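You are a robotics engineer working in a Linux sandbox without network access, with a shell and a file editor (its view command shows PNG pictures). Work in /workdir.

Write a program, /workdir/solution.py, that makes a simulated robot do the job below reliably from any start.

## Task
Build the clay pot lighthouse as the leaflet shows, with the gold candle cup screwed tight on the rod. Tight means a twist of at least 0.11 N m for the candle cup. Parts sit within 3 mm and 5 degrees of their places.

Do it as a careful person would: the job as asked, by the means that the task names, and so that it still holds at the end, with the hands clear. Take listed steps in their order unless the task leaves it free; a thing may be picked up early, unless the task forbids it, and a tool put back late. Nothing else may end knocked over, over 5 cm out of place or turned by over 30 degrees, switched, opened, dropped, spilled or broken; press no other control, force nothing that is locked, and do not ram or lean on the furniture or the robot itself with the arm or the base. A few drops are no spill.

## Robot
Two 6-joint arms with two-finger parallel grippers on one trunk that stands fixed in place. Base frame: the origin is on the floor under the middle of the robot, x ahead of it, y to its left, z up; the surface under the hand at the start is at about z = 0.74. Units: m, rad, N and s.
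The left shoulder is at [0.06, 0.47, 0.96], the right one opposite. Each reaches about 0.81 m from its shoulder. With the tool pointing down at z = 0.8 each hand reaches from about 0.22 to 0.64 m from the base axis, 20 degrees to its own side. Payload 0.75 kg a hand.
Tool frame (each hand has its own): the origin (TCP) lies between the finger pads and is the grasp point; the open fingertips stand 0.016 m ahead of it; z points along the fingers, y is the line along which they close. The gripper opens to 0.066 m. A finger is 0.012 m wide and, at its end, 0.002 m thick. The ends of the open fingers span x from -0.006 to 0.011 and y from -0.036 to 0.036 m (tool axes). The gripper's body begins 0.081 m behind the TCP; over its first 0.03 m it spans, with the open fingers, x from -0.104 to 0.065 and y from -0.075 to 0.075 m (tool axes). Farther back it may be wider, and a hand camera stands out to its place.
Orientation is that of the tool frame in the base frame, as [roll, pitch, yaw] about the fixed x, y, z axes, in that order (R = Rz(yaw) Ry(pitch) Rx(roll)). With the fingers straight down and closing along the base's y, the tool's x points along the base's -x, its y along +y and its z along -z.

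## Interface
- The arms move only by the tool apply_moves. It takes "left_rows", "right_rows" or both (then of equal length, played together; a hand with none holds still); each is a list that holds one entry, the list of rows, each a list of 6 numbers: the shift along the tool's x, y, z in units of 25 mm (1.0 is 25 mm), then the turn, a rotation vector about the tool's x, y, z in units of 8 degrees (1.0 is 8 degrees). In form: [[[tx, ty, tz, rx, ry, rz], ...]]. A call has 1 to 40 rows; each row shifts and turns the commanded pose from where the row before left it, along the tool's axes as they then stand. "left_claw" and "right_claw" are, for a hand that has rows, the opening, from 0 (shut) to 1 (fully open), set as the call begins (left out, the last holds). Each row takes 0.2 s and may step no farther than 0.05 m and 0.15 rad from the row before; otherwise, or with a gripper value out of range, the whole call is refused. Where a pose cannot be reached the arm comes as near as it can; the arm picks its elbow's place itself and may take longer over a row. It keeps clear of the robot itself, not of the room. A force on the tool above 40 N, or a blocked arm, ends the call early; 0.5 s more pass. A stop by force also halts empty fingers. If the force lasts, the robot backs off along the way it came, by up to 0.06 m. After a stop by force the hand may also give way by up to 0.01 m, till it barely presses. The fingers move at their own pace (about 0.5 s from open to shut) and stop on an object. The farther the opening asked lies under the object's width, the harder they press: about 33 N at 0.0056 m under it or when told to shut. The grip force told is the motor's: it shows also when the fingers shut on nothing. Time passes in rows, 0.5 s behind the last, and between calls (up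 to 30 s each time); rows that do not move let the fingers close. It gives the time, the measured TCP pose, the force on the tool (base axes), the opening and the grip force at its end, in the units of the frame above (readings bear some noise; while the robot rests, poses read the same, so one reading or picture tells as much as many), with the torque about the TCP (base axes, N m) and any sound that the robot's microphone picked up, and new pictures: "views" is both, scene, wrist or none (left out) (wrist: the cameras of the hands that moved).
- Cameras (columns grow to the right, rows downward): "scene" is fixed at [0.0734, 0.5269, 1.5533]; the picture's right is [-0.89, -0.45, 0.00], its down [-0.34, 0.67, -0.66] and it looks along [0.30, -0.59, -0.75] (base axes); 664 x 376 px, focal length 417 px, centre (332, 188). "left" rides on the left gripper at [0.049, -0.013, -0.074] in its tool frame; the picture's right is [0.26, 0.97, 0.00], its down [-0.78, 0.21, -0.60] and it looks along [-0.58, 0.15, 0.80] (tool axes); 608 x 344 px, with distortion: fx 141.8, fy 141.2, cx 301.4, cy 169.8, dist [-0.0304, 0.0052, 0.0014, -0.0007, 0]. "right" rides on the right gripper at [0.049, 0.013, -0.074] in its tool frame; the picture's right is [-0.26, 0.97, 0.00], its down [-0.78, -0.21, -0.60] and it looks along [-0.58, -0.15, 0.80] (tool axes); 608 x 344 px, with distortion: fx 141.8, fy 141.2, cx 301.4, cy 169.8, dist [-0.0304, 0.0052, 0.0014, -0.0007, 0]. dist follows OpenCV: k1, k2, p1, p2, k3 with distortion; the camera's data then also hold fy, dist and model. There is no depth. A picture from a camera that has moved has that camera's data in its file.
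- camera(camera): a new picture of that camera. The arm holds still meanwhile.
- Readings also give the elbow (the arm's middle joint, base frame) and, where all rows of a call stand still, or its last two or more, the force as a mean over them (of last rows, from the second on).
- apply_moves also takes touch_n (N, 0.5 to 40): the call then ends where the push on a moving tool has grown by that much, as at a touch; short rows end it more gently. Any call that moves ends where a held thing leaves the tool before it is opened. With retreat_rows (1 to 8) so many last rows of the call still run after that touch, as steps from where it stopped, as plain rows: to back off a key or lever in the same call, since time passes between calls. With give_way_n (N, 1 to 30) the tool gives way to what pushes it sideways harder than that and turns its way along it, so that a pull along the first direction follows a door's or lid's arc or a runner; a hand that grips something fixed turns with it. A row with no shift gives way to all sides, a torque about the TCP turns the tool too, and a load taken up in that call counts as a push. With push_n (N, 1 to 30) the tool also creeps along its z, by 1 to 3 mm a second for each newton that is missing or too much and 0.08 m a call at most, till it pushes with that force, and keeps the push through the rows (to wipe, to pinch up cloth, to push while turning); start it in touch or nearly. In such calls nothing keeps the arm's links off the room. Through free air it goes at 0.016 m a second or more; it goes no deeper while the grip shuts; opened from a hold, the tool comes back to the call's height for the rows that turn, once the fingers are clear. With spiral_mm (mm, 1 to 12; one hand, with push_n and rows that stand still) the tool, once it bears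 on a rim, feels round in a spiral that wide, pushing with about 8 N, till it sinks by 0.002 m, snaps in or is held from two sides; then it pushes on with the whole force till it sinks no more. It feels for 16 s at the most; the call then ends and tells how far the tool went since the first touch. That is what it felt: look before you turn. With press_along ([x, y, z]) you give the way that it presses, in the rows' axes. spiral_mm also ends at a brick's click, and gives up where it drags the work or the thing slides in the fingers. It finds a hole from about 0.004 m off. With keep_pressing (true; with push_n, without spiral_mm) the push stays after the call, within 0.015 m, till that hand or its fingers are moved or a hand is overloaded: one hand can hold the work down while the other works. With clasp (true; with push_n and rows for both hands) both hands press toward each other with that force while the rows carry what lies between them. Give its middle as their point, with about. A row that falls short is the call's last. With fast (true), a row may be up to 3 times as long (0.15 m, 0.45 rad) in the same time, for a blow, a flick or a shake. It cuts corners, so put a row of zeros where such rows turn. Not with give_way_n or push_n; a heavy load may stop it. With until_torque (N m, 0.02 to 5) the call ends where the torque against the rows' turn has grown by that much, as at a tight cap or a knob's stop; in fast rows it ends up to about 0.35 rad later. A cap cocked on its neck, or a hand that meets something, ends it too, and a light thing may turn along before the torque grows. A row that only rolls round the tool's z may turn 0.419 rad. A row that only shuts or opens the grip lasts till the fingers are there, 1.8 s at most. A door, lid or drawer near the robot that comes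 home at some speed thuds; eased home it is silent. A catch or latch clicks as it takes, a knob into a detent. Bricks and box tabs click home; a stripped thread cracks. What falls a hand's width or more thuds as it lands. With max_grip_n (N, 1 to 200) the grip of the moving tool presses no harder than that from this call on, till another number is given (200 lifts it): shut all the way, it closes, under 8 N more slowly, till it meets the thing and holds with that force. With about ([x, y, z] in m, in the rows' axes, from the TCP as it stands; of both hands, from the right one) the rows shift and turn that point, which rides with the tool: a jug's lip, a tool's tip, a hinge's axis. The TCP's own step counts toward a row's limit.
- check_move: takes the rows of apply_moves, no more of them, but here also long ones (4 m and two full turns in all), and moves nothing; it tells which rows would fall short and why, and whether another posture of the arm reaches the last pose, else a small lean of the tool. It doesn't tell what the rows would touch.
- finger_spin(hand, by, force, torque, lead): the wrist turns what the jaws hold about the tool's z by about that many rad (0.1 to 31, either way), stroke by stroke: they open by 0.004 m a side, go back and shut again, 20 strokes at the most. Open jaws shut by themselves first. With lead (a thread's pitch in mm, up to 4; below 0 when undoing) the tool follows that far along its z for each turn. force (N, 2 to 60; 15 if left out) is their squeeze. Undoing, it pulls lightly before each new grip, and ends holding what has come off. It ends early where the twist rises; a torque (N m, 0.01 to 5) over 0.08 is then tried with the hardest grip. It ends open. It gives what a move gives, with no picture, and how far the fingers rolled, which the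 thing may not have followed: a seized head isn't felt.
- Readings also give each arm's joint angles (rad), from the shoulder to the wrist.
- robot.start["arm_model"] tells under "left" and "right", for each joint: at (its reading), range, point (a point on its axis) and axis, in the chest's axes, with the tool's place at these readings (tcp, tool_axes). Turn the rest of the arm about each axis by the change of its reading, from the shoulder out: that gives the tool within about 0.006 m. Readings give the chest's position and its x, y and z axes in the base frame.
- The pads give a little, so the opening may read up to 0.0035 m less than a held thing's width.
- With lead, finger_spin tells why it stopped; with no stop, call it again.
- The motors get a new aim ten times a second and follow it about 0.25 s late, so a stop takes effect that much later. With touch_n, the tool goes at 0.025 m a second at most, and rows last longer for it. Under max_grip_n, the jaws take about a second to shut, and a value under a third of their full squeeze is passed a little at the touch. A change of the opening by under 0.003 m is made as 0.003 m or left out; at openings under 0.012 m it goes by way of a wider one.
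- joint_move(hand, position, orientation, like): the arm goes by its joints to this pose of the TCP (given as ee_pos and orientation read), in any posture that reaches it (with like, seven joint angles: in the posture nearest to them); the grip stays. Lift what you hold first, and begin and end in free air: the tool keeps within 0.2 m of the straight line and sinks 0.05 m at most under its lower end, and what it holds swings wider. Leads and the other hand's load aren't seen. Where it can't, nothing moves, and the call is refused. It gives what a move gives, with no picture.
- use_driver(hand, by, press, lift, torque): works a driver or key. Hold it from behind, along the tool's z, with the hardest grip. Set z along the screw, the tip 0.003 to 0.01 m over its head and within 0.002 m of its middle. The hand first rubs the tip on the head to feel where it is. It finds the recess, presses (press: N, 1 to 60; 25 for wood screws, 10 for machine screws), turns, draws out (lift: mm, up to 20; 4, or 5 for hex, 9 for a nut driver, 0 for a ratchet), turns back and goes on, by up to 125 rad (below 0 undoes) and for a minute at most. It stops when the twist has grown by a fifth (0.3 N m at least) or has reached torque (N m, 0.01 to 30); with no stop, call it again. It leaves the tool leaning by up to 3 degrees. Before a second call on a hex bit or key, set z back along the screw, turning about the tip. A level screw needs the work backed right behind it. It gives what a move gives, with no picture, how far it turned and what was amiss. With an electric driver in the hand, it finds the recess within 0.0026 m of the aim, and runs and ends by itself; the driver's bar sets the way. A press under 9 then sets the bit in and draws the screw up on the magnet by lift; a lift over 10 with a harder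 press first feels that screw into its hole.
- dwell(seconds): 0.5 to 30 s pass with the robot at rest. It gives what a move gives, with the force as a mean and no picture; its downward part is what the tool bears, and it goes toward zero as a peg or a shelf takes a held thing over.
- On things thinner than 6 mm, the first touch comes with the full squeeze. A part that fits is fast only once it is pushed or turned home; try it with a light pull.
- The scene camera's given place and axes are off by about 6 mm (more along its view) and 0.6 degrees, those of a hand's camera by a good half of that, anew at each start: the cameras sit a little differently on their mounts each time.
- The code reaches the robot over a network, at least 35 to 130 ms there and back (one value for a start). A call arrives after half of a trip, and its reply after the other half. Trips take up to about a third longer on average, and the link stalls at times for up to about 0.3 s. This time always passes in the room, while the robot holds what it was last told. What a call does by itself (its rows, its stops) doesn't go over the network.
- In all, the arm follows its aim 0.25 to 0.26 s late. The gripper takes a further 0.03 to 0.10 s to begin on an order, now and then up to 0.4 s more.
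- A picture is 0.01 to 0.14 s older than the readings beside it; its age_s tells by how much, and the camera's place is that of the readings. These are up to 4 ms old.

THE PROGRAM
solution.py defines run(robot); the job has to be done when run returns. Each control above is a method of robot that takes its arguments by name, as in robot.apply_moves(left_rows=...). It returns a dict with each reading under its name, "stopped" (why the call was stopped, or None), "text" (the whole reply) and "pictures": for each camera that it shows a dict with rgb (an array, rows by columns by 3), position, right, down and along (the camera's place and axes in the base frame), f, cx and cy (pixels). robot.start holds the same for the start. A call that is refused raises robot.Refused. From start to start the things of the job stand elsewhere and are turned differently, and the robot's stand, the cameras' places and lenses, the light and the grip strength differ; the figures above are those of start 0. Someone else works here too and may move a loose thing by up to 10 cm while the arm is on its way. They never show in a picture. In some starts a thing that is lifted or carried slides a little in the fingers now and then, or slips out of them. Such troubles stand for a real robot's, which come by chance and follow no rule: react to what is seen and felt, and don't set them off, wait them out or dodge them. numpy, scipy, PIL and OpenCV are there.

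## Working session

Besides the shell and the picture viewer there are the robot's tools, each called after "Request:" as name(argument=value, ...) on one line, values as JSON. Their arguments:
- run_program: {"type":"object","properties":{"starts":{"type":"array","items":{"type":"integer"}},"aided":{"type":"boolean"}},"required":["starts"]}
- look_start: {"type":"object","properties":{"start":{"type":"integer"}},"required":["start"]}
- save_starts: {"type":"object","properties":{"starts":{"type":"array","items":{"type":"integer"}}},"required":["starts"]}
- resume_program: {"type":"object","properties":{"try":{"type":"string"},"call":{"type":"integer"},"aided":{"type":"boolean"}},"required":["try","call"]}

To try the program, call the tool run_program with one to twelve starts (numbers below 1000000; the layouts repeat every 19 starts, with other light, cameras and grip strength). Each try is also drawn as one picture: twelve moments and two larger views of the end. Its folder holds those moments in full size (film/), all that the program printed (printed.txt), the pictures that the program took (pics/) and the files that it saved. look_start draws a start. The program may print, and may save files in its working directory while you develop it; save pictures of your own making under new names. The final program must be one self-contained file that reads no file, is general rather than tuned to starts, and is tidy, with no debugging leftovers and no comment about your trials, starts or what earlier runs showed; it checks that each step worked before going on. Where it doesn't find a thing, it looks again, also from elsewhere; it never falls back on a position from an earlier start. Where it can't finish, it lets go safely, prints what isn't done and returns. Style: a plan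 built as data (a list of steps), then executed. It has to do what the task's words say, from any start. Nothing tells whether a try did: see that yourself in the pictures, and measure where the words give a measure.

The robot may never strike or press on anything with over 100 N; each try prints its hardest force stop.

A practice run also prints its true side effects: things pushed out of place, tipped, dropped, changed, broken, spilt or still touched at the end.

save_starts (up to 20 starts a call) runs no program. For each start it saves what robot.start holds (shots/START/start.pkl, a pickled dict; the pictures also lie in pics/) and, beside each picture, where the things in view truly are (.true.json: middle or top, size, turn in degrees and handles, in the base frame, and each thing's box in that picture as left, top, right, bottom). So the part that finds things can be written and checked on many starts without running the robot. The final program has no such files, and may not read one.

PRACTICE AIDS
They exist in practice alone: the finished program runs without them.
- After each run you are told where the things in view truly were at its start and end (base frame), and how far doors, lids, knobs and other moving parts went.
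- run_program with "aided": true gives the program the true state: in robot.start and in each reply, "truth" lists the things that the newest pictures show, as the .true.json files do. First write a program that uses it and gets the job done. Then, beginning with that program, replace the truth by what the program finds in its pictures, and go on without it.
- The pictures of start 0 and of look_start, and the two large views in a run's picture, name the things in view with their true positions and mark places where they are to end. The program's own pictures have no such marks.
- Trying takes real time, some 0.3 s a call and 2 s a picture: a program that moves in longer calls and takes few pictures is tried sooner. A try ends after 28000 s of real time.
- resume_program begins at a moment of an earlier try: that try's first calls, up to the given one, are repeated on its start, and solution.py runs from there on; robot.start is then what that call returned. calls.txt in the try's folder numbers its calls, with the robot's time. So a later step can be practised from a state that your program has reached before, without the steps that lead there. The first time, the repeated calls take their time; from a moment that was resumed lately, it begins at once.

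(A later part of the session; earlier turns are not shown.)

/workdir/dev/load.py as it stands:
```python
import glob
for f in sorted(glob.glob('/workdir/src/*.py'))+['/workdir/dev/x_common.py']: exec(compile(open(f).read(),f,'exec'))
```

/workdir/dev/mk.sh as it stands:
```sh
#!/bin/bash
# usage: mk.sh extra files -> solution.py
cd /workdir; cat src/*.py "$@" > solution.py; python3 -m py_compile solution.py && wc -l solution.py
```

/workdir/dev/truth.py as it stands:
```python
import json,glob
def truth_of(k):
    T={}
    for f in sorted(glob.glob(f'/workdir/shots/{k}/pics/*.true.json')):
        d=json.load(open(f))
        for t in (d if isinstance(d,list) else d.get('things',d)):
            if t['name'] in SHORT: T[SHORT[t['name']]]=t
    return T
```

```bash
cd /workdir && cat src/d_view.py && diff -r tmp/src_v9 src | head -300
```

```text
# ---------------------------------------------------------------- pictures

USUAL_SWELL = np.array([-0.28, 0, 0])


def camera_pose(picture):
    u, _, v = np.linalg.svd(np.array([picture["right"], picture["down"], picture["along"]], float).T)
    return Pose(np.array(picture["position"], float), u @ v)


def filled(mask):
    """A mask with its holes filled, such as the glare within a rim."""
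    rims = cv2.findContours(mask.astype(np.uint8), cv2.RETR_EXTERNAL, cv2.CHAIN_APPROX_SIMPLE)[0]
    return cv2.drawContours(np.zeros(mask.shape, np.uint8), rims, -1, 1, cv2.FILLED) > 0


def solid(mask):
    """A mask without its narrow parts, such as the speckles of the base."""
    return cv2.morphologyEx(mask.astype(np.uint8), cv2.MORPH_OPEN, np.ones((7, 7), np.uint8)) > 0


class View:
    """A picture with its lens, its camera's pose and a mask of what the hands cover."""

    def __init__(self, picture, pose=None):
        self.pose = camera_pose(picture) if pose is None else pose
        self.raw = np.asarray(picture["rgb"], np.float32)
        self.image = cv2.GaussianBlur(255 * (self.raw / 255) ** 1.7, (0, 0), 0.6)
        self.focal = np.array([picture["f"], picture.get("fy", picture["f"])], float)
        self.centre = np.array([picture["cx"], picture["cy"]], float)
        self.dist = np.array(picture.get("dist", np.zeros(5)), float)
        self.mask = np.zeros(self.raw.shape[:2], np.uint8)
        colour = cv2.GaussianBlur(self.raw, (0, 0), 0.7) + 10
        self.level = colour[..., 1] - 10
        self.redness, self.blueness = np.log(colour[..., 0] / colour[..., 1]), np.log(colour[..., 2] / colour[..., 1])

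    def painted(self, paint):
        """Masks of the pixels of one colour, from a lenient reading of it to a strict one."""
        red, blue, level = self.redness, self.blueness, self.level
        grey = (red > -0.17) & (red < 0.25) & (blue < 0.14)
        return {"red": lambda: [(red > t) & (blue > -0.45) for t in (0.3, 0.55)],
                "blue": lambda: [blue > t for t in (0.06, 0.18)],
                "yellow": lambda: [(blue < -t) & (red < 0.5) for t in (0.24, 0.34, 0.48, 0.75)]
                + [filled((blue < -t) & (red > -0.05)) for t in (0.13, 0.2)],
                "white": lambda: [grey & (level > 130) & (blue > -t) for t in (0.24, 0.17, 0.12, 0.08, 0.04)],
                "dark": lambda: [grey & (blue > -0.25) & (level < t) for t in (190, 150, 115)]
                + [solid(grey & (level < t) | (level < 0.4 * t) & (red < 0.25)) for t in (110, 80)],
                "green": lambda: [(red < -0.17) & (blue < 0.02)]}[paint]()

    def silhouette(self, points):
        """The mask of the convex body with these corners."""
        mask = np.zeros_like(self.mask)
        if self.depth(points).min() > 0.01:
            cv2.fillConvexPoly(mask, cv2.convexHull(np.round(self.project(points) * 8).astype(np.int32)), 1, shift=3)
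        return mask

    def depth(self, points):
        return (points - self.pose.p) @ self.pose.axis

    def project(self, points):
        local = (points - self.pose.p) @ self.pose.R
        xy = local[..., :2] / np.maximum(local[..., 2:], 1e-4)
        xy /= np.maximum(np.linalg.norm(xy, axis=-1, keepdims=True) / 4, 1)
        x, y = xy[..., 0], xy[..., 1]
        k1, k2, p1, p2, k3 = self.dist
        rr = x * x + y * y
        gain = 1 + rr * (k1 + rr * (k2 + rr * k3))
        return np.stack([x * gain + 2 * p1 * x * y + p2 * (rr + 2 * x * x),
                         y * gain + 2 * p2 * x * y + p1 * (rr + 2 * y * y)], -1) * self.focal + self.centre

    def rays(self, pixels):
        lens = np.array([[self.focal[0], 0, self.centre[0]], [0, self.focal[1], self.centre[1]], [0, 0, 1]])
        xy = cv2.undistortPoints(np.asarray(pixels, float).reshape(-1, 1, 2), lens, self.dist)[:, 0]
        return unit(np.c_[xy, np.ones(len(xy))]) @ self.pose.R.T

    def pixel_size(self, point):
        """Metres that a pixel spans at a point."""
        return max(self.depth(point), 0.5 * length(point - self.pose.p)) / self.focal[0]

    def cover(self, corners, margin=2):
        """Masks the convex body with these corners."""
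        pairs = np.array(list(itertools.combinations(corners, 2)))
        points = (pairs[:, :1] + np.linspace(0, 1, 9)[:, None] * (pairs[:, 1:] - pairs[:, :1])).reshape(-1, 3)
        points = points[self.depth(points) > 4 * MM]
        if len(points) > 2:
            hull = cv2.convexHull(np.round(self.project(points)).astype(np.int32))
            cv2.fillConvexPoly(self.mask, hull, 1)
            cv2.polylines(self.mask, [hull], True, 1, 2 * margin + 1)

    def clear(self, pixels):
        rows, cols = self.mask.shape
        x, y = pixels[..., 0], pixels[..., 1]
        inside = (x > 2) & (x < cols - 3) & (y > 2) & (y < rows - 3)
        return inside & (self.mask[np.clip(y + 0.5, 0, rows - 1).astype(int),
                                   np.clip(x + 0.5, 0, cols - 1).astype(int)] == 0)

    def sample(self, pixels, image=None):
        grid = pixels.reshape(len(pixels), -1, 2).astype(np.float32)
        values = cv2.remap(self.image if image is None else image, grid, None, cv2.INTER_LINEAR,
                           borderMode=cv2.BORDER_REPLICATE)
        return values.reshape(*pixels.shape[:-1], -1)

    def edge_frames(self, points, tangents):
        """Pixels and normals of edge points, and how far a shift of each moves it along its normal."""
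        steps = np.concatenate([tangents[None], np.tile(np.eye(3)[:, None], (1, len(points), 1))]) * 1e-5
        pixels = self.project(points)
        moved = (self.project(points + steps) - pixels) / 1e-5
        normals = unit(moved[0])[:, ::-1] * [-1, 1]
        return pixels, normals, (moved[1:] * normals).sum(2).T

    def edges_near(self, pixels, normals, reach):
        """Offsets and contrasts of the edges that cross each normal within reach pixels."""
        s = np.arange(-reach - 1, reach + 1.01, 0.5)
        along = normals[:, ::-1] * [1, -1]
        grid = (pixels[:, None, None] + s[:, None, None] * normals[:, None, None]
                + np.array([-1.3, 0, 1.3])[:, None] * along[:, None, None])
        colour = self.sample(grid).mean(2)
        change = colour[:, 2:] - colour[:, :-2]
        g = np.linalg.norm(change - 0.5 * change.mean(2, keepdims=True), axis=2)
        before, mid, after = g[:, :-2], g[:, 1:-1], g[:, 2:]
        offsets = s[2:-2] + 0.25 * (before - after) / np.minimum(before - 2 * mid + after, -1e-6)
        peak = (mid >= before) & (mid > after)
        return np.where(peak, offsets, 0), np.where(peak, mid, 0)


def align(rows, offsets, contrast, weight, info, pull, widths):
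    """Fits linear rows to the edges found, under a Gaussian prior, narrowing the tolerance.
    Gives the step, and each row's matched offset and share."""
    x = np.zeros(rows.shape[1])
    strength = contrast ** 2 / (contrast ** 2 + 6.0 ** 2) * np.sqrt(contrast / (contrast.max(1, keepdims=True) + 1e-6))
    for width in widths:
        odds = strength * np.exp(-0.5 * ((offsets - (rows @ x)[:, None]) / width) ** 2)
        total = odds.sum(1) + 1e-9
        target = (odds * offsets).sum(1) / total
        share = total / (total + 0.12)
        w = weight * share / max(width, 0.5) ** 2
        x = np.linalg.solve(rows.T @ (rows * w[:, None]) + info, rows.T @ (w * target) + pull)
    return x, target, share


@dataclass
class Sighting:
    """What one picture tells about the pose of one thing; support is the share of its rim that
    met an edge, detail how closely all its lines did."""
    pose: Pose
    info: np.ndarray
    pull: np.ndarray
    support: float
    detail: float


def visible_outline(view, shape, pose, blockers, spacing=2.0):
    middle = pose([0, 0, shape.height / 2])
    points, tangents, side = shape.outline(pose, view.pose.p, spacing * view.pixel_size(middle))
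    keep = view.clear(view.project(points)) & (view.depth(points) > 0.02)
    for other, other_pose in blockers:
        if keep.any():
            keep[keep] = ~other.hides(other_pose, points[keep], view.pose.p)
    return points[keep], tangents[keep], side[keep]


def fit_outline(view, shape, start, prior, cov, blockers, reaches=(5, 3, 2, 2)):
    """Lays a shape's outline on the picture's edges. The last three unknowns take up
    the blur's swelling and a common shift of the edges."""
    pose, extra = start, USUAL_SWELL
    info = np.zeros((9, 9))
    info[:6, :6], info[6:, 6:] = np.linalg.inv(cov), np.diag([0.15 ** -2, 0.1 ** -2, 0.1 ** -2])
    for reach in reaches:
        points, tangents, side = visible_outline(view, shape, pose, blockers)
        if np.count_nonzero(side) < 10:
            return None
        pixels, normals, gain = view.edge_frames(points, tangents)
        offsets, contrast = view.edges_near(pixels, normals, reach)
        rows = np.c_[gain, np.cross(points - pose.p, gain), side, normals]
        offsets = offsets - (rows[:, 6:] @ extra)[:, None]
        weight = np.where(side == 0, 0.4, 1.0)
        widths = np.geomspace(reach / 2, max(reach / 5, 0.5), 4)
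        x, target, share = align(rows, offsets, contrast, weight, info,
                                 info @ np.r_[pose.to(prior), USUAL_SWELL - extra], widths)
        pose, extra = pose.nudged(x), extra + x[6:]
    error = target - rows @ x
    w = weight * share / 0.5 ** 2
    H, g = rows.T @ (rows * w[:, None]), rows.T @ (w * error)
    H[6:, 6:] += info[6:, 6:]
    g[6:] += info[6:, 6:] @ (USUAL_SWELL - extra)
    drop = H[:6, 6:] @ np.linalg.inv(H[6:, 6:])
    met = (share > 0.6) & (abs(error) < 0.8)
    return Sighting(pose, H[:6, :6] - drop @ H[6:, :6], g[:6] - drop @ g[6:], met[side != 0].mean(),
                    np.mean(share * np.exp(-2 * error ** 2)))


def best_shift(view, shape, pose, cov, blockers):
    """Slides the outline over the picture, as far as the pose is in doubt, to where it meets most edges."""
    points, tangents, side = visible_outline(view, shape, pose, blockers, 3.0)
    if np.count_nonzero(side) < 8:
        return pose
    middle = points.mean(0)
    axes = np.array(across(unit(middle - view.pose.p)))
    lateral = axes @ carry_over(middle - pose.p)[:3]
    spread = lateral @ cov @ lateral.T
    size = view.pixel_size(middle)
    span = min(3 * np.sqrt(np.linalg.eigvalsh(spread)[1]), 24 * size)
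    if span < 2.5 * size:
        return pose
    ticks = np.linspace(-span, span, 2 * int(span / size / 1.5) + 3)
    grid = np.stack(np.meshgrid(ticks, ticks), -1).reshape(-1, 2)
    _, normals, _ = view.edge_frames(points, tangents)
    pixels = view.project(points + (grid @ axes)[:, None])
    along = normals[:, ::-1] * [1, -1]
    cross, parallel = (np.linalg.norm(view.sample(pixels + 1.5 * d) - view.sample(pixels - 1.5 * d), axis=2)
                       for d in (normals, along))
    score = np.where(view.clear(pixels), (cross - parallel) / (cross + parallel + 20), 0.15)
    score = np.average(score, axis=1, weights=np.where(side == 0, 0.4, 1.0))
    doubt = ((grid @ np.linalg.inv(spread)) * grid).sum(1)
    return pose.shifted(grid[np.argmax(score - 0.008 * doubt)] @ axes)


def calibrate_mount(arm, pictures):
    """Finds the camera's true place on the hand from the edges of the open fingers."""
    share = [(i, (k + 0.5) / n) for i, n in enumerate((24, 4, 16)) for k in range(n)]
    one = np.array([FINGER_EDGES[i, 0] + t * (FINGER_EDGES[i, 1] - FINGER_EDGES[i, 0]) for i, t in share])
    ways = unit(np.array([FINGER_EDGES[i, 1] - FINGER_EDGES[i, 0] for i, _ in share]))
    mirror = np.array([1, -1, 1])
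    one = one + [0, arm.width / 2, 0]
    points, tangents = np.vstack([one, one * mirror]), np.vstack([ways, ways * mirror])
    core = np.array([3 * MM, arm.width / 2 + 4 * MM, -10 * MM])
    cores = np.repeat([core, core * mirror], len(one), 0)
    weight = np.tile([3.0 if i == 1 else 1.0 for i, _ in share], 2)
    given = arm.mount
    views = [View(picture, given) for picture in pictures]
    for view in views:
        view.image = cv2.GaussianBlur(view.raw, (0, 0), 0.6)
    pixels, normals, _ = views[0].edge_frames(points, tangents)
    normals = normals * np.sign(((pixels - views[0].project(cores)) * normals).sum(1))[:, None]
    shifts = np.stack(np.meshgrid(*[np.arange(-12, 12.1, 1.2) * MM] * 3), -1).reshape(-1, 3)
    pixels = views[0].project(points - shifts[:, None])
    score = 0
    for view in views:
        light = np.log(cv2.GaussianBlur(view.image.max(2), (0, 0), 1.0) + 20)
        step = view.sample(pixels + 1.5 * normals, light) - view.sample(pixels - 1.5 * normals, light)
        score = score + np.minimum(step[..., 0], 0.6) @ weight
    mount = given.shifted(shifts[np.argmax(score)])
    info = np.diag(np.repeat([0.004, 0.004], 3) ** -2.0)
    for reach in (4, 3, 2, 2):
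        found = []
        for view in views:
            view.pose = mount
            pixels, normals, gain = view.edge_frames(points, tangents)
            found.append((-np.c_[gain, np.cross(points - mount.p, gain)], *view.edges_near(pixels, normals, reach)))
        rows, offsets, contrast = (np.vstack(column) for column in zip(*found))
        x, _, _ = align(rows, offsets, contrast, 2.0, info, info @ mount.to(given), np.geomspace(reach / 2, 0.5, 4))
        mount = mount.nudged(x)
    arm.mount = mount
diff -r tmp/src_v9/b_parts.py src/b_parts.py
117a118,135
> 
> 
> @dataclass
> class Grip:
>     """How a part is held: the fingertips' height over its foot and its width there, in mm, and the squeeze.
>     In degrees, how far the tool may lean from its axis, and how far it is tilted to be laid on its side."""
>     tip: float
>     width: float
>     force: float
>     sweep: float = 140
>     side: float = 90
> 
> 
> GRIPS = {"base": Grip(110, 5.5, 30, sweep=40), "red": Grip(46, 49, 12, side=103), "white": Grip(34, 43, 12, side=105),
>          "blue": Grip(27, 38.4, 12, side=110), "saucer": Grip(4.8, 58.6, 12), "cup": Grip(15, 42.3, 12),
>          "candle": Grip(11.5, 37.2, 18), "tube": Grip(45, 50.3, 8), "roof": Grip(30, 16.4, 12, sweep=84, side=40)}
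> # A roof that lies on its cone hides its knob, so it is taken by the brim and tipped back.
> OVERTURNED_GRIPS = {**GRIPS, "roof": Grip(10, 58.5, 12, side=66)}
diff -r tmp/src_v9/d_view.py src/d_view.py
18a19,23
> def solid(mask):
>     """A mask without its narrow parts, such as the speckles of the base."""
>     return cv2.morphologyEx(mask.astype(np.uint8), cv2.MORPH_OPEN, np.ones((7, 7), np.uint8)) > 0
> 
> 
43c48,49
<                 "dark": lambda: [grey & (blue > -0.25) & (level < t) for t in (190, 150, 115)],
---
>                 "dark": lambda: [grey & (blue > -0.25) & (level < t) for t in (190, 150, 115)]
>                 + [solid(grey & (level < t) | (level < 0.4 * t) & (red < 0.25)) for t in (110, 80)],
diff -r tmp/src_v9/e_map.py src/e_map.py
31a32
>     overturned: bool = False
41a43,46
>     @property
>     def grip(self):
>         return (OVERTURNED_GRIPS if self.overturned else GRIPS)[self.name]
> 
105c110
<         thing.holder, thing.seat, thing.missed = holder, None, 0
---
>         thing.holder, thing.seat, thing.missed, thing.overturned = holder, None, 0, pose.axis[2] < 0
diff -r tmp/src_v9/e_search.py src/e_search.py
108a109,110
>         if world.base.pose is not None and distances(p, world.base.where().p) < 0.07 + thing.shape.radius:
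>             axes += leaning(np.array([22, 32, 45, 60]) * DEG, [unit((p - world.base.where().p) * [1, 1, 0])], 0.03)
183,184c185,190
<         found = []
<         for _, odd, doubt, pose, patch in sorted(guesses, key=lambda guess: -guess[0])[:10]:
---
>         found, tried = [], Counter()
>         for _, odd, doubt, pose, patch in sorted(guesses, key=lambda guess: -guess[0]):
>             kind = round(pose.axis[2], 2)
>             if len(found) == (14 if thing.upset else 10) or thing.upset and tried[kind] == 3:
>                 continue
>             tried[kind] += 1
diff -r tmp/src_v9/h_plan.py src/h_plan.py
5,18d4
< @dataclass
< class Grip:
<     """How a part is held: the fingertips' height over its foot and its width there, in mm, and the squeeze.
<     In degrees, how far the tool may lean from its axis, and how far it is tilted to be laid on its side."""
<     tip: float
<     width: float
<     force: float
<     sweep: float = 140
<     side: float = 90
< 
< 
< GRIPS = {"base": Grip(110, 5.5, 30, sweep=40), "red": Grip(46, 49, 12, side=103), "white": Grip(34, 43, 12, side=105),
<          "blue": Grip(27, 38.4, 12, side=110), "saucer": Grip(4.8, 58.6, 12), "cup": Grip(15, 42.3, 12),
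<          "candle": Grip(11.5, 37.2, 18), "tube": Grip(45, 50.3, 8), "roof": Grip(30, 16.4, 12, sweep=84, side=40)}
43c29
<     return Pose(GRIPS[thing.name].tip * MM * UP - R @ (FINGERTIPS - past * UP), R)
---
>     return Pose(thing.grip.tip * MM * UP - R @ (FINGERTIPS - past * UP), R)
55c41,42
<         q = room.arm.solve(pose) if pose.axis[2] < -np.cos(65 * DEG) else None
---
>         lean = angle(pose.axis, -UP)
>         q = room.arm.solve(pose) if lean < 71 * DEG else None
62c49,50
<         worst = min(worst, min(about / 0.012, 1) + np.sqrt(min(slack / 0.4, 1)) - 0.25 * abs(q[3]))
---
>         strain = 0.25 * abs(q[3]) + 5 * max(lean - 58 * DEG, 0)
>         worst = min(worst, min(about / 0.012, 1) + np.sqrt(min(slack / 0.4, 1)) - strain)
76c64
<     return pose(thing.shape.hull)[:, 2].max() - pose([0, 0, GRIPS[thing.name].tip * MM])[2]
---
>     return pose(thing.shape.hull)[:, 2].max() - pose([0, 0, thing.grip.tip * MM])[2]
95c83
<             leans, turns = ALL_LEANS[abs(ALL_LEANS) < GRIPS[self.thing.name].sweep * DEG], ALL_TURNS
---
>             leans, turns = ALL_LEANS[abs(ALL_LEANS) < self.thing.grip.sweep * DEG], ALL_TURNS
108c96
<         width = min(GRIPS[self.thing.name].width * MM + RELEASE, FULL_OPENING)
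---
>         width = min(self.thing.grip.width * MM + RELEASE, FULL_OPENING)
142,145c130,133
<             onward = self.transfer(self.picks(place), stands)[0] if stands else np.inf
<             if onward > best[0]:
<                 score, pick = self.transfer(picks, pick_stands(self.thing, place))
<                 best = max(best, (min(score, onward), pick, place), key=lambda entry: entry[0])
---
>             score, pick = self.transfer(picks, pick_stands(self.thing, place))
>             if stands and score > best[0]:
>                 score = min(score, self.transfer(self.picks(place), stands)[0])
>             best = max(best, (score, pick, place), key=lambda entry: entry[0])
155c143
<                 place = thing.shape.resting(spot, tilted(GRIPS[thing.name].side * DEG, heading(azimuth)))
---
>                 place = thing.shape.resting(spot, tilted(thing.grip.side * DEG, heading(azimuth)))
diff -r tmp/src_v9/i_build.py src/i_build.py
35c35
<     return thing.holder.width < (GRIPS[thing.name].width - 3) * MM * 0.7
---
>     return thing.holder.width < (thing.grip.width - 3) * MM * 0.7
95,108c95,112
<         """Looks at an upset thing from nearby and from several sides, to learn how it lies."""
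<         shots = []
<         for arm in self.arms:
<             self.park(self.world.other(arm))
<             for aside in (-40, 40):
<                 with contextlib.suppress(Blocked):
<                     self.travel(arm, lookout(self.world, arm, thing.middle(), None, 45, aside))
<                     self.look([arm], [other for other in self.world.known() if other is not thing])
<                     shots += self.shots
<         if shots:
<             self.world.forget(thing)
<             map_out(self.world, shots)
<         if thing.pose is None:
<             self.lose(thing, "is not where it was")
---
>         """Looks at an upset thing from nearby and from several sides to learn how it lies;
>         once more if it turns up away from where it was sought."""
>         for _ in range(2):
>             shots, target = [], thing.middle()
>             for arm in self.arms:
>                 self.park(self.world.other(arm))
>                 for aside in (-40, 40):
>                     with contextlib.suppress(Blocked):
>                         self.travel(arm, lookout(self.world, arm, target, None, 45, aside))
>                         self.look([arm], [other for other in self.world.known() if other is not thing])
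>                         shots += self.shots
>             if shots:
>                 self.world.forget(thing)
>                 map_out(self.world, shots)
>             if thing.pose is None:
>                 self.lose(thing, "is not where it was")
>             if length(thing.middle() - target) < 0.05:
>                 return
164c168
<         arm, grip, planned = way.arm, GRIPS[thing.name], thing.pose
---
>         arm, grip, planned = way.arm, thing.grip, thing.pose
427c431
<         if thing.upset or length(off[:2]) > (2.2 if fit.loose else 5) * MM or not -3 * MM < off[2] < 2.2 * MM:
---
>         if thing.upset or length(off[:2]) > (2.2 if fit.loose else 5) * MM or not -3 * MM < off[2] < 1.8 * MM:
472c476
<         if abs(arm.width - GRIPS["cup"].width * MM) > 3 * MM:
---
>         if abs(arm.width - cup.grip.width * MM) > 3 * MM:
```

```bash
cd /workdir && cat src/e_search.py && cat dev/t_survey2.py
```

```text
# ---------------------------------------------------------------- finding things

WORK_AREA = np.array([[0.19, -0.62], [0.74, 0.62]])
KERNEL = np.ones((3, 3), np.uint8)
FAIR_MARK = 1.15


def on_level(origin, rays, height):
    return origin + rays * ((height - origin[2]) / np.minimum(rays[..., 2:], -1e-3))


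def in_work_area(points):
    return np.all((points[..., :2] > WORK_AREA[0]) & (points[..., :2] < WORK_AREA[1]), -1)


def floor_votes(view):
    """Points at the board's height, each with a vote: for where it is green, against where it is light."""
    rows, cols = np.mgrid[2:view.mask.shape[0]:4, 2:view.mask.shape[1]:4].reshape(2, -1)
    green = view.painted("green")[0][rows, cols]
    rays = view.rays(np.c_[cols, rows])
    keep = (view.mask[rows, cols] == 0) & (green | (view.level[rows, cols] > 150)) & (rays[:, 2] < -0.45)
    return np.c_[on_level(view.pose.p, rays[keep], BOARD_TOP), np.where(green[keep], 1.0, -1.0)]


def fit_board(votes, cell=4 * MM):
    """Lays the stretch of board before the leaflet where it holds most green and least else."""
    size = np.round(np.array([BOARD_HALF[0] + LEAFLET_FOOT, 2 * BOARD_HALF[1]]) / cell).astype(int)
    edges = [np.arange(0, 0.9, cell), np.arange(-0.8, 0.8, cell)]
    best, board = 0, None
    for yaw in np.arange(-15, 15.1, 1) * DEG:
        turned = votes[:, :3] @ rot_z(yaw)
        total = cv2.integral(np.histogram2d(turned[:, 0], turned[:, 1], edges, weights=votes[:, 3])[0])
        total = total[size[0]:] - total[:-size[0]]
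        total = total[:, size[1]:] - total[:, :-size[1]]
        if total.max() > best:
            best, (i, j) = total.max(), np.unravel_index(total.argmax(), total.shape)
            board = Pose(rot_z(yaw) @ [edges[0][i] + BOARD_HALF[0], edges[1][j] + BOARD_HALF[1], BOARD_TOP], rot_z(yaw))
    if board is None:
        raise Halt("the green board is not in sight")
    return board


def leaflet_mask(world, view):
    ends = np.linspace([LEAFLET_FOOT + 0.005, 0, 0], LEAFLET_TOP, 8)
    face = world.board(np.vstack([ends + [0, y, 0] for y in np.linspace(-LEAFLET_HALF, LEAFLET_HALF, 9)]))
    face = face[view.depth(face) > 0.03]
    return view.silhouette(face) if len(face) > 2 else np.zeros_like(view.mask)


def berths(world, view, thing, ray):
    """Where on a ray a thing's middle can be: over the board or the table or, if it was upset, on the tower."""
    points, low = [], on_level(view.pose.p, ray, BOARD_TOP + 0.015)
    behind_leaflet = world.board.inverse()(low)[0] > LEAFLET_FOOT + 0.03 and world.ground(low)[1] < -0.05
    if ray[2] < -0.4 and in_work_area(low) and not behind_leaflet:
        points.append(low)
    if thing.upset and thing is not world.base and world.base.pose is not None:
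        level = ray * [1, 1, 0]
        high = view.pose.p + ray * ((world.base.where().p - view.pose.p) @ level) / (level @ level)
        if distances(high, world.base.where().p) < 0.03 and BOARD_TOP + 0.035 < high[2] < world.top() + 0.04:
            points.append(high)
    return points


def patches(world, view, thing, hidden):
    """Convex masks of the patches of a thing's colour that have about its size, each with its middle."""
    found = []
    for mask in view.painted(thing.shape.paint):
        mask = cv2.morphologyEx((mask & (hidden == 0)).astype(np.uint8), cv2.MORPH_OPEN, KERNEL)
        for contour in cv2.findContours(mask, cv2.RETR_EXTERNAL, cv2.CHAIN_APPROX_SIMPLE)[0]:
            hull = cv2.convexHull(contour)
            if cv2.contourArea(hull) < 40 or cv2.contourArea(contour) < 0.3 * cv2.contourArea(hull):
                continue
            patch = cv2.fillConvexPoly(np.zeros_like(mask), hull, 1)
            ray = view.rays(centroid(patch))[0]
            if angle(ray, view.pose.axis) > 62 * DEG or any(overlap(patch, other, hidden) > 0.9 for other, _ in found):
                continue
            for point in berths(world, view, thing, ray):
                usual = view.silhouette(upright(point - 0.015 * UP)(thing.shape.body)).sum()
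                if 0.3 * usual < patch.sum() < 2.4 * usual:
                    found.append((patch, point))
    return found


def centroid(mask):
    moments = cv2.moments(mask, True)
    return np.array([moments["m10"], moments["m01"]]) / max(moments["m00"], 1)


def overlap(a, b, hidden):
    """Intersection over union of two masks, where the view is free."""
    free = hidden == 0
    return np.count_nonzero(a & b & free) / max(np.count_nonzero((a | b) & free), 1)


def resting_axes(world, thing, p):
    """The axes with which a thing can rest at a place, each with a mark for how unusual it is."""
    def leaning(tilts, ways, odd):
        return [(tilted(tilt, way), odd) for tilt in tilts for way in ways]

    axes, ways = [(UP, 0)], [heading(a) for a in np.arange(12) * np.pi / 6]
    if world.on_edge(thing.shape, p):
        axes += leaning(np.array([13, 24, 38, 52]) * DEG, [world.ground(p)[2]], 0.02)
    if thing.upset:
        axes += [(-UP, 0.1)] * (thing.name not in ("tube", "base"))
        axes += leaning(thing.shape.side_tilts, ways, 0.06) + leaning([17 * DEG, 36 * DEG], ways[::2], 0.08)
        axes += leaning([157 * DEG], ways[::2], 0.1) * (thing.name not in ("tube", "base", "saucer"))
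        if world.base.pose is not None and distances(p, world.base.where().p) < 0.07 + thing.shape.radius:
            axes += leaning(np.array([22, 32, 45, 60]) * DEG, [unit((p - world.base.where().p) * [1, 1, 0])], 0.03)
    return axes


def guess_pose(view, shape, axis, point, floor, patch, hidden):
    """The pose with that axis whose silhouette is centred on a patch: on the floor, or else as far off as the point."""
    pose, middle = upright([0, 0, 0], axis), centroid(patch)
    body = pose(shape.body)

    def behind(pixel):
        ray = view.rays(pixel)[0]
        if floor is None:
            return view.pose.p + ray * length(point - view.pose.p)
        return on_level(view.pose.p, ray, floor - body[:, 2].min() + body[:, 2].mean())

    pose = pose.shifted(behind(middle) - body.mean(0))
    shown = view.silhouette(pose(shape.body)) & (hidden == 0)
    return pose.shifted(behind(middle) - behind(centroid(shown))) if shown.any() else pose


class Search:
    """Looks for one loose thing anywhere in one view."""

    def __init__(self, world, view, thing):
        self.world, self.view, self.thing = world, view, thing
        own = world.tower() if thing is world.base else [thing]
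        self.others = [other for other in world.known() if other not in own and not other.missed]
        self.hidden = leaflet_mask(world, view)
        if thing.upset and world.base in self.others:
            reach = circles([(0.04, 0.03), (0.04, world.top() - BOARD_TOP + 0.04)], 12)
            self.hidden &= 1 - view.silhouette(world.base.where()(reach))
        self.hidden |= view.mask
        for other in self.others:
            if other.shape.paint == thing.shape.paint:
                self.hidden |= cv2.dilate(view.silhouette(world.seen_pose(view, other)(other.shape.body)), KERNEL)
        self.patches = patches(world, view, thing, self.hidden)

    def match(self, pose, patch):
        return overlap(self.view.silhouette(pose(self.thing.shape.body)), patch, self.hidden)

    def judge(self, pose, cov, patch):
        """Fits the thing to the edges near a pose. Gives a mark for how well that suits a patch, and the pose."""
        view, shape = self.view, self.thing.shape
        blockers = [(other.shape, self.world.seen_pose(view, other)) for other in self.others
                    if length(other.middle() - pose.p) < 0.25]
        start = best_shift(view, shape, pose, spread(3 * MM, 1 * DEG), blockers)
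        sighting = fit_outline(view, shape, start, pose, cov, blockers)
        if not sighting or sighting.support <= 0.6 or any(clash(self.thing, sighting.pose, t) for t in self.others):
            return 0, pose
        outline = view.silhouette(sighting.pose(shape.body))
        shown = np.count_nonzero(outline & (self.hidden == 0)) / max(outline.sum(), 1)
        return overlap(outline, patch, self.hidden) + sighting.detail - 2 * max(0, 0.8 - shown), sighting.pose

    def backing(self, pose):
        """How well this view bears out a pose that another one has given."""
        patch = max((patch for patch, _ in self.patches), key=lambda patch: self.match(pose, patch), default=None)
        if patch is None or self.match(pose, patch) < 0.3:
            return 0
        return max(self.judge(pose, spread(6 * MM, 4 * DEG), patch)[0] - 0.9, 0)

    def finds(self):
        """The poses found, each behind its mark, the best first."""
        world, view, thing = self.world, self.view, self.thing
        guesses = []
        for patch, point in self.patches:
            floor = world.ground(point)[0] if point[2] < BOARD_TOP + 0.02 else None
            doubt = 0
            if thing.shape.paint == "dark":
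                knob = np.count_nonzero(view.painted("yellow")[1] & patch) > 0.015 * patch.sum()
                doubt = 0.25 * (knob != (thing.name == "roof"))
            poses = [(guess_pose(view, thing.shape, axis, point, floor, patch, self.hidden), odd)
                     for axis, odd in resting_axes(world, thing, point)]
            if thing.pose is not None and not thing.missed:
                poses.append((thing.pose, 0))
            guesses += [(self.match(pose, patch) - odd / 2 - doubt, odd, doubt, pose, patch) for pose, odd in poses]
        found, tried = [], Counter()
        for _, odd, doubt, pose, patch in sorted(guesses, key=lambda guess: -guess[0]):
            kind = round(pose.axis[2], 2)
            if len(found) == (14 if thing.upset else 10) or thing.upset and tried[kind] == 3:
                continue
            tried[kind] += 1
            cov = spread([8 * MM, 8 * MM, 4 * MM], (9 if thing.upset else 6 if odd else 2) * DEG)
            mark, pose = self.judge(pose, cov, patch)
            found.append((mark - odd - doubt, pose))
        return sorted((entry for entry in found if entry[0] > FAIR_MARK), key=lambda entry: -entry[0])


def clash(thing, pose, other):
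    """Whether a thing at that pose would take the place of another."""
    body = pose(thing.shape.body)
    aloft = other.name == "base" and body[:, 2].min() > BOARD_TOP + 0.011
    if other.holder or other.built or thing.upset and (aloft or other.shape.paint != thing.shape.paint):
        return False
    apart = body.mean(0) - other.where()(other.shape.body).mean(0)
    return length(apart[:2]) < 0.6 * (thing.shape.radius + other.shape.radius)


def shows_paint(view, thing):
    """Whether a view has a thing's colour where it is taken to be."""
    body = view.silhouette(thing.where()(thing.shape.body)) > view.mask
    return np.count_nonzero(body & np.any(view.painted(thing.shape.paint), 0)) > 0.35 * body.sum()


def follow(world, view, things):
    """Follows things in a view and gives those that were seen. What is partly hidden comes last,
    when little doubt is left, as its edges are easily mistaken."""
    shares = {thing: world.in_view(view, thing) for thing in things}
    order = sorted(things, key=lambda thing: (thing.holder is not view.arm, -min(shares[thing], 0.7),
                                              angle(thing.middle() - view.pose.p, view.pose.axis)))
    return {thing for thing in order if shares[thing] > 0.15 and track(world, view, thing, shares[thing])}


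def track(world, view, thing, share):
    """Follows a thing of which that share shows, also where it has shifted or was moved. Tells whether it was seen."""
    if world.accept(view, thing, world.sight(view, thing)):
        return True
    if share < (0.3 if thing.holder else 0.6):
        return False
    shift, turn = (4 * MM, 6 * DEG) if thing.holder else (np.array([6, 6, 0.5]) * MM, 0.2 * DEG)
    sighting = world.sight(view, thing, spread(shift, turn))
    if sighting and sighting.support > 0.75:
        joined = thing is world.base or thing.built and not thing.upset
        world.loosen(world.tower() if joined and not thing.holder else [thing], shift, turn)
        if world.accept(view, thing, sighting):
            return True
    thing.missed += 1
    if thing.holder or thing.built or thing is world.base and len(world.tower()) > 1:
        return False
    return refind(world, view, thing, FAIR_MARK + 0.2)


def refind(world, view, thing, least=FAIR_MARK):
    """Enters a loose thing anew where a view shows it best. Tells whether it does."""
    found = Search(world, view, thing).finds()
    if not found or found[0][0] < least:
        return False
    world.lay(thing, found[0][1], 0.01)
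    return world.accept(view, thing, world.sight(view, thing))


def candidates(world, views, thing):
    """The poses that views give for a thing, each behind a mark for how well all of them bear it out."""
    searches = [Search(world, view, thing) for view in views]
    if thing.upset:
        return [(mark + sum(other.backing(pose) for other in searches), pose)
                for search in searches for mark, pose in search.finds()[:4]]
    found = [entry for search in searches for entry in search.finds()]
    return [(mark + 0.1 * sum(min(m - FAIR_MARK, 0.4) for m, p in found if length(p.p - pose.p) < 0.035), pose)
            for mark, pose in found]


def hole_votes(world, view, saucer):
    """The saucer's outline is the same either way up. Gives how clearly its hole shows in the plane
    where it should be and in that where it is if the saucer lies the other way."""
    sighting = world.sight(view, saucer) if world.in_view(view, saucer) > 0.6 else None
    if not sighting or sighting.support < 0.6:
        return np.zeros(2)
    votes, (radius, thickness) = [], saucer.shape.profile[-2]
    for pose in (sighting.pose, saucer.shape.overturned(sighting.pose)):
        rim = pose(circles([(radius, thickness * (pose.inverse()(view.pose.p)[2] > 0))], 24))
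        pixels, normals, _ = view.edge_frames(rim, unit(np.cross(pose.axis, rim - pose.p)))
        offsets, contrast = view.edges_near(pixels, normals, 2)
        contrast = (contrast * np.exp(-0.8 * offsets ** 2)).max(1)
        votes.append(np.mean(contrast ** 2 / (contrast ** 2 + 6.0 ** 2)))
    return np.array(votes)


def settle(world, views, thing):
    """Decides which way up an upset thing lies, and whether it lies level on the ground."""
    pose, shape = thing.pose, thing.shape
    if thing.name == "saucer":
        votes = sum(hole_votes(world, view, thing) for view in views)
        if votes[1] - votes[0] > 0.15 * pose.axis[2]:
            world.put(thing, shape.overturned(pose), spread(1.5 * MM, 3 * DEG))
    low = pose(shape.body)[:, 2].min() < world.ground(thing.middle())[0] + 6 * MM
    if low and abs(pose.axis[2]) > np.cos(7 * DEG) and not world.on_edge(shape, thing.middle()):
        world.rest(thing)


def map_out(world, shots):
    """Enters the board and the missing things from shots, each an arm, its picture and the readings of both arms."""
    now = [(arm.q, arm.width) for arm in world.arms]

    def views():
        for eye, picture, readings in shots:
            for arm, reading in zip(world.arms, readings):
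                arm.q, arm.width = reading
            yield world.open_view(picture, eye)
        for arm, reading in zip(world.arms, now):
            arm.q, arm.width = reading

    if world.board is None:
        world.board = fit_board(np.vstack([floor_votes(view) for view in views()]))
    wanted, opened = [thing for thing in world.things.values() if thing.pose is None and not thing.built], list(views())
    found = [(mark, thing, pose) for thing in wanted for mark, pose in candidates(world, opened, thing)]
    for _, thing, pose in sorted(found, key=lambda entry: -entry[0]):
        if thing.pose is None and not any(clash(thing, pose, other) for other in world.known()):
            world.lay(thing, pose, 0.015)
    for view in views():
        for thing in sorted(world.known(), key=lambda thing: angle(thing.middle() - view.pose.p, view.pose.axis)):
            if world.in_view(view, thing) > 0.4:
                world.accept(view, thing, world.sight(view, thing))
    for thing in wanted:
        if thing.upset and thing.pose is not None:
            settle(world, views(), thing)
    if len(wanted) == len(world.things):
        world.board = fit_board(np.vstack([floor_votes(view) for view in views()]))
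exec(open('/workdir/dev/sv.py').read())
import sys
exec(sys.argv[2] if len(sys.argv)>2 else '')
for f in sorted(glob.glob('/workdir/tmp/sv/*.pkl'))[int(sys.argv[1])::2]:
    L=pickle.load(open(f,'rb'));T=log_truth(L);arms=[Arm(n,L[0][2]) for n in('left','right')];W=World(arms);shots=[]
    for i,a,p in frames(L,arms):
        if i>0: shots.append((a,p,[(b.q,b.width) for b in arms]))
    for a in arms: calibrate_mount(a,[L[0][2]['pictures'][a.name]]+[s[1] for s in shots if s[0] is a])
    t0=time.time();map_out(W,shots)
    o=f'{f[16:-4]} {time.time()-t0:.0f}s board {(W.board.p[:2]-T["board"]["centre"][:2])*1e3}'
    for n,t in W.things.items():
        if t.pose is None: o+=f' {n}:NONE';continue
        e=(t.middle()-T[n]['centre'])*1e3
        o+=f' {n[:3]}:{length(e):.0f}'+(f'({angle(t.pose.axis,UP)/DEG:.0f}/{T[n]["tilt"]})' if T[n]['tilt'] or angle(t.pose.axis,UP)>3*DEG else '')
    print(o,flush=True)
```

```bash
cd /workdir && sed -i 's/^def solid(mask)/def bulky(mask)/; s/+ \[solid(grey/+ [bulky(grey/' src/d_view.py && grep -n "solid\|bulky" src/*.py && dev/mk.sh && awk 'length>120{print FILENAME": "FNR": "length}' solution.py; ls tmp/sv | wc -l; time bash dev/sv2.sh ""
```

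```text
src/b_parts.py:10:    """A solid of revolution, given by its profile (radius, height) in mm. Its plain corners
src/b_parts.py:22:        solid = np.array([point for point in profile if point[0] > 3.2], np.float32)
src/b_parts.py:23:        corners = cv2.convexHull(solid)[:, 0] * MM
src/d_view.py:19:def bulky(mask):
src/d_view.py:49:                + [bulky(grey & (level < t) | (level < 0.4 * t) & (red < 0.25)) for t in (110, 80)],
src/g_room.py:54:        self.solids = [Block(origin, [((0.188, 0, 0.835), UP), ((0.188, 0, 0.835), (1, 0, 0))]),
src/g_room.py:58:                self.solids += posts_of(thing)
src/g_room.py:66:        about = [(solid.distance(centres) - radii).min() for solid in self.solids]
src/g_room.py:67:        floor = [(solid.distance(centres) - radii).min() for solid in self.floor]
2329 solution.py
16
023_start2 8s board [-1.  3.] bas:1 red:3 whi:0 blu:0 sau:1 cup:5(14/0) can:1 tub:2 roo:0
023_start3 9s board [2.267 3.427] bas:2 red:1 whi:1 blu:2 sau:2 cup:2 can:2(16/18) tub:1 roo:1
023_start4 8s board [-4.612 -5.585] bas:66 red:6(12/12) whi:8 blu:7 sau:8 cup:6 can:7(4/0) tub:6 roo:6
023_start7 8s board [-4. -2.] bas:1 red:3 whi:1 blu:3 sau:4(10/16) cup:1 can:2 tub:2 roo:1
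024_start0 9s board [0. 4.] bas:6 red:6 whi:4 blu:8 sau:8(11/15) cup:7 can:3 tub:4 roo:5
024_start1 8s board [2. 0.] bas:1 red:2 whi:2 blu:0 sau:1 cup:4 can:14(34/0) tub:2(22/20) roo:0
024_start10 8s board [10.23   0.326] bas:15 red:7 whi:8 blu:7 sau:9 cup:7 can:8 tub:7 roo:9
024_start11 8s board [ 2.331 -6.237] bas:6 red:7 whi:6 blu:7 sau:6(10/11) cup:10 can:5(21/0) tub:8 roo:6
024_start12 9s board [-0.706 -2.834] bas:3 red:5(13/14) whi:3 blu:4 sau:4 cup:4 can:2(5/0) tub:5 roo:4
024_start13 7s board [ 2.235 -4.898] bas:6 red:6 whi:4 blu:4 sau:4(13/12) cup:3 can:4 tub:6 roo:5
024_start14 8s board [0. 0.] bas:1 red:1 whi:1 blu:2 sau:1 cup:3 can:1 tub:1 roo:1
024_start15 9s board [-0.643 -3.136] bas:6 red:5 whi:7 blu:4 sau:8 cup:5(52/51) can:7(22/26) tub:5 roo:7
024_start5 7s board [-0.261  0.293] bas:2 red:3 whi:3 blu:2 sau:2 cup:3 can:2 tub:3 roo:1
024_start6 8s board [-2.898 -0.286] bas:5 red:8(13/13) whi:4 blu:7 sau:3 cup:7 can:2 tub:9 roo:2
024_start8 8s board [4.951 2.91 ] bas:5 red:4 whi:7 blu:5 sau:6 cup:2 can:7 tub:5 roo:8
024_start9 7s board [-1.178  2.824] bas:2 red:3 whi:1 blu:3 sau:2 cup:4 can:2 tub:2 roo:1
real	1m9.414s
user	2m14.843s
sys	0m1.502s
```

```bash
cd /workdir && head -20 dev/sv.py; cp solution.py tmp/solution_v11.py; grep -n -i "moved\|someone" runs/023*start4*/printed.txt 2>/dev/null | head; ls runs | tail -30
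```

```text
exec(open('/workdir/dev/load.py').read());exec(open('/workdir/dev/truth.py').read())
def load_log(k,pat='01[45]'): return pickle.load(open(sorted(glob.glob(f'/workdir/runs/{pat}_start{k}/log.pkl'))[-1],'rb'))
def log_truth(L):
    T={}
    for _,_,r in L[::-1]:
        for t in r.get('truth',[]) or []:
            if t['name'] in SHORT: T[SHORT[t['name']]]=t
    return T
def fresh(L):
    arms=[Arm(n,L[0][2]) for n in('left','right')]
    for a in arms: calibrate_mount(a,[L[0][2]['pictures'][a.name]])
    return arms,World(arms)
def frames(L,arms):
    for i,(_,_,r) in enumerate(L):
        if 'left_ee_pos' not in r: continue
        for a in arms: a.take(r)
        for a in arms:
            if a.name in r.get('pictures',{}): yield i,a,r['pictures'][a.name]
4:!! put the roof on the tube: the roof cannot be moved @719
5:!! put the roof on the tube: the roof cannot be moved @723
036_start202
036_start203
036_start204
036_start205
036_start206
036_start207
036_start208
036_start209
036_start210
036_start211
037_start204
037_start212
037_start213
037_start214
037_start215
037_start216
037_start217
037_start218
037_start219
037_start220
037_start221
037_start222
038_start230
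038_start231
038_start233
038_start235
038_start236
038_start59
038_start61
038_start66
```

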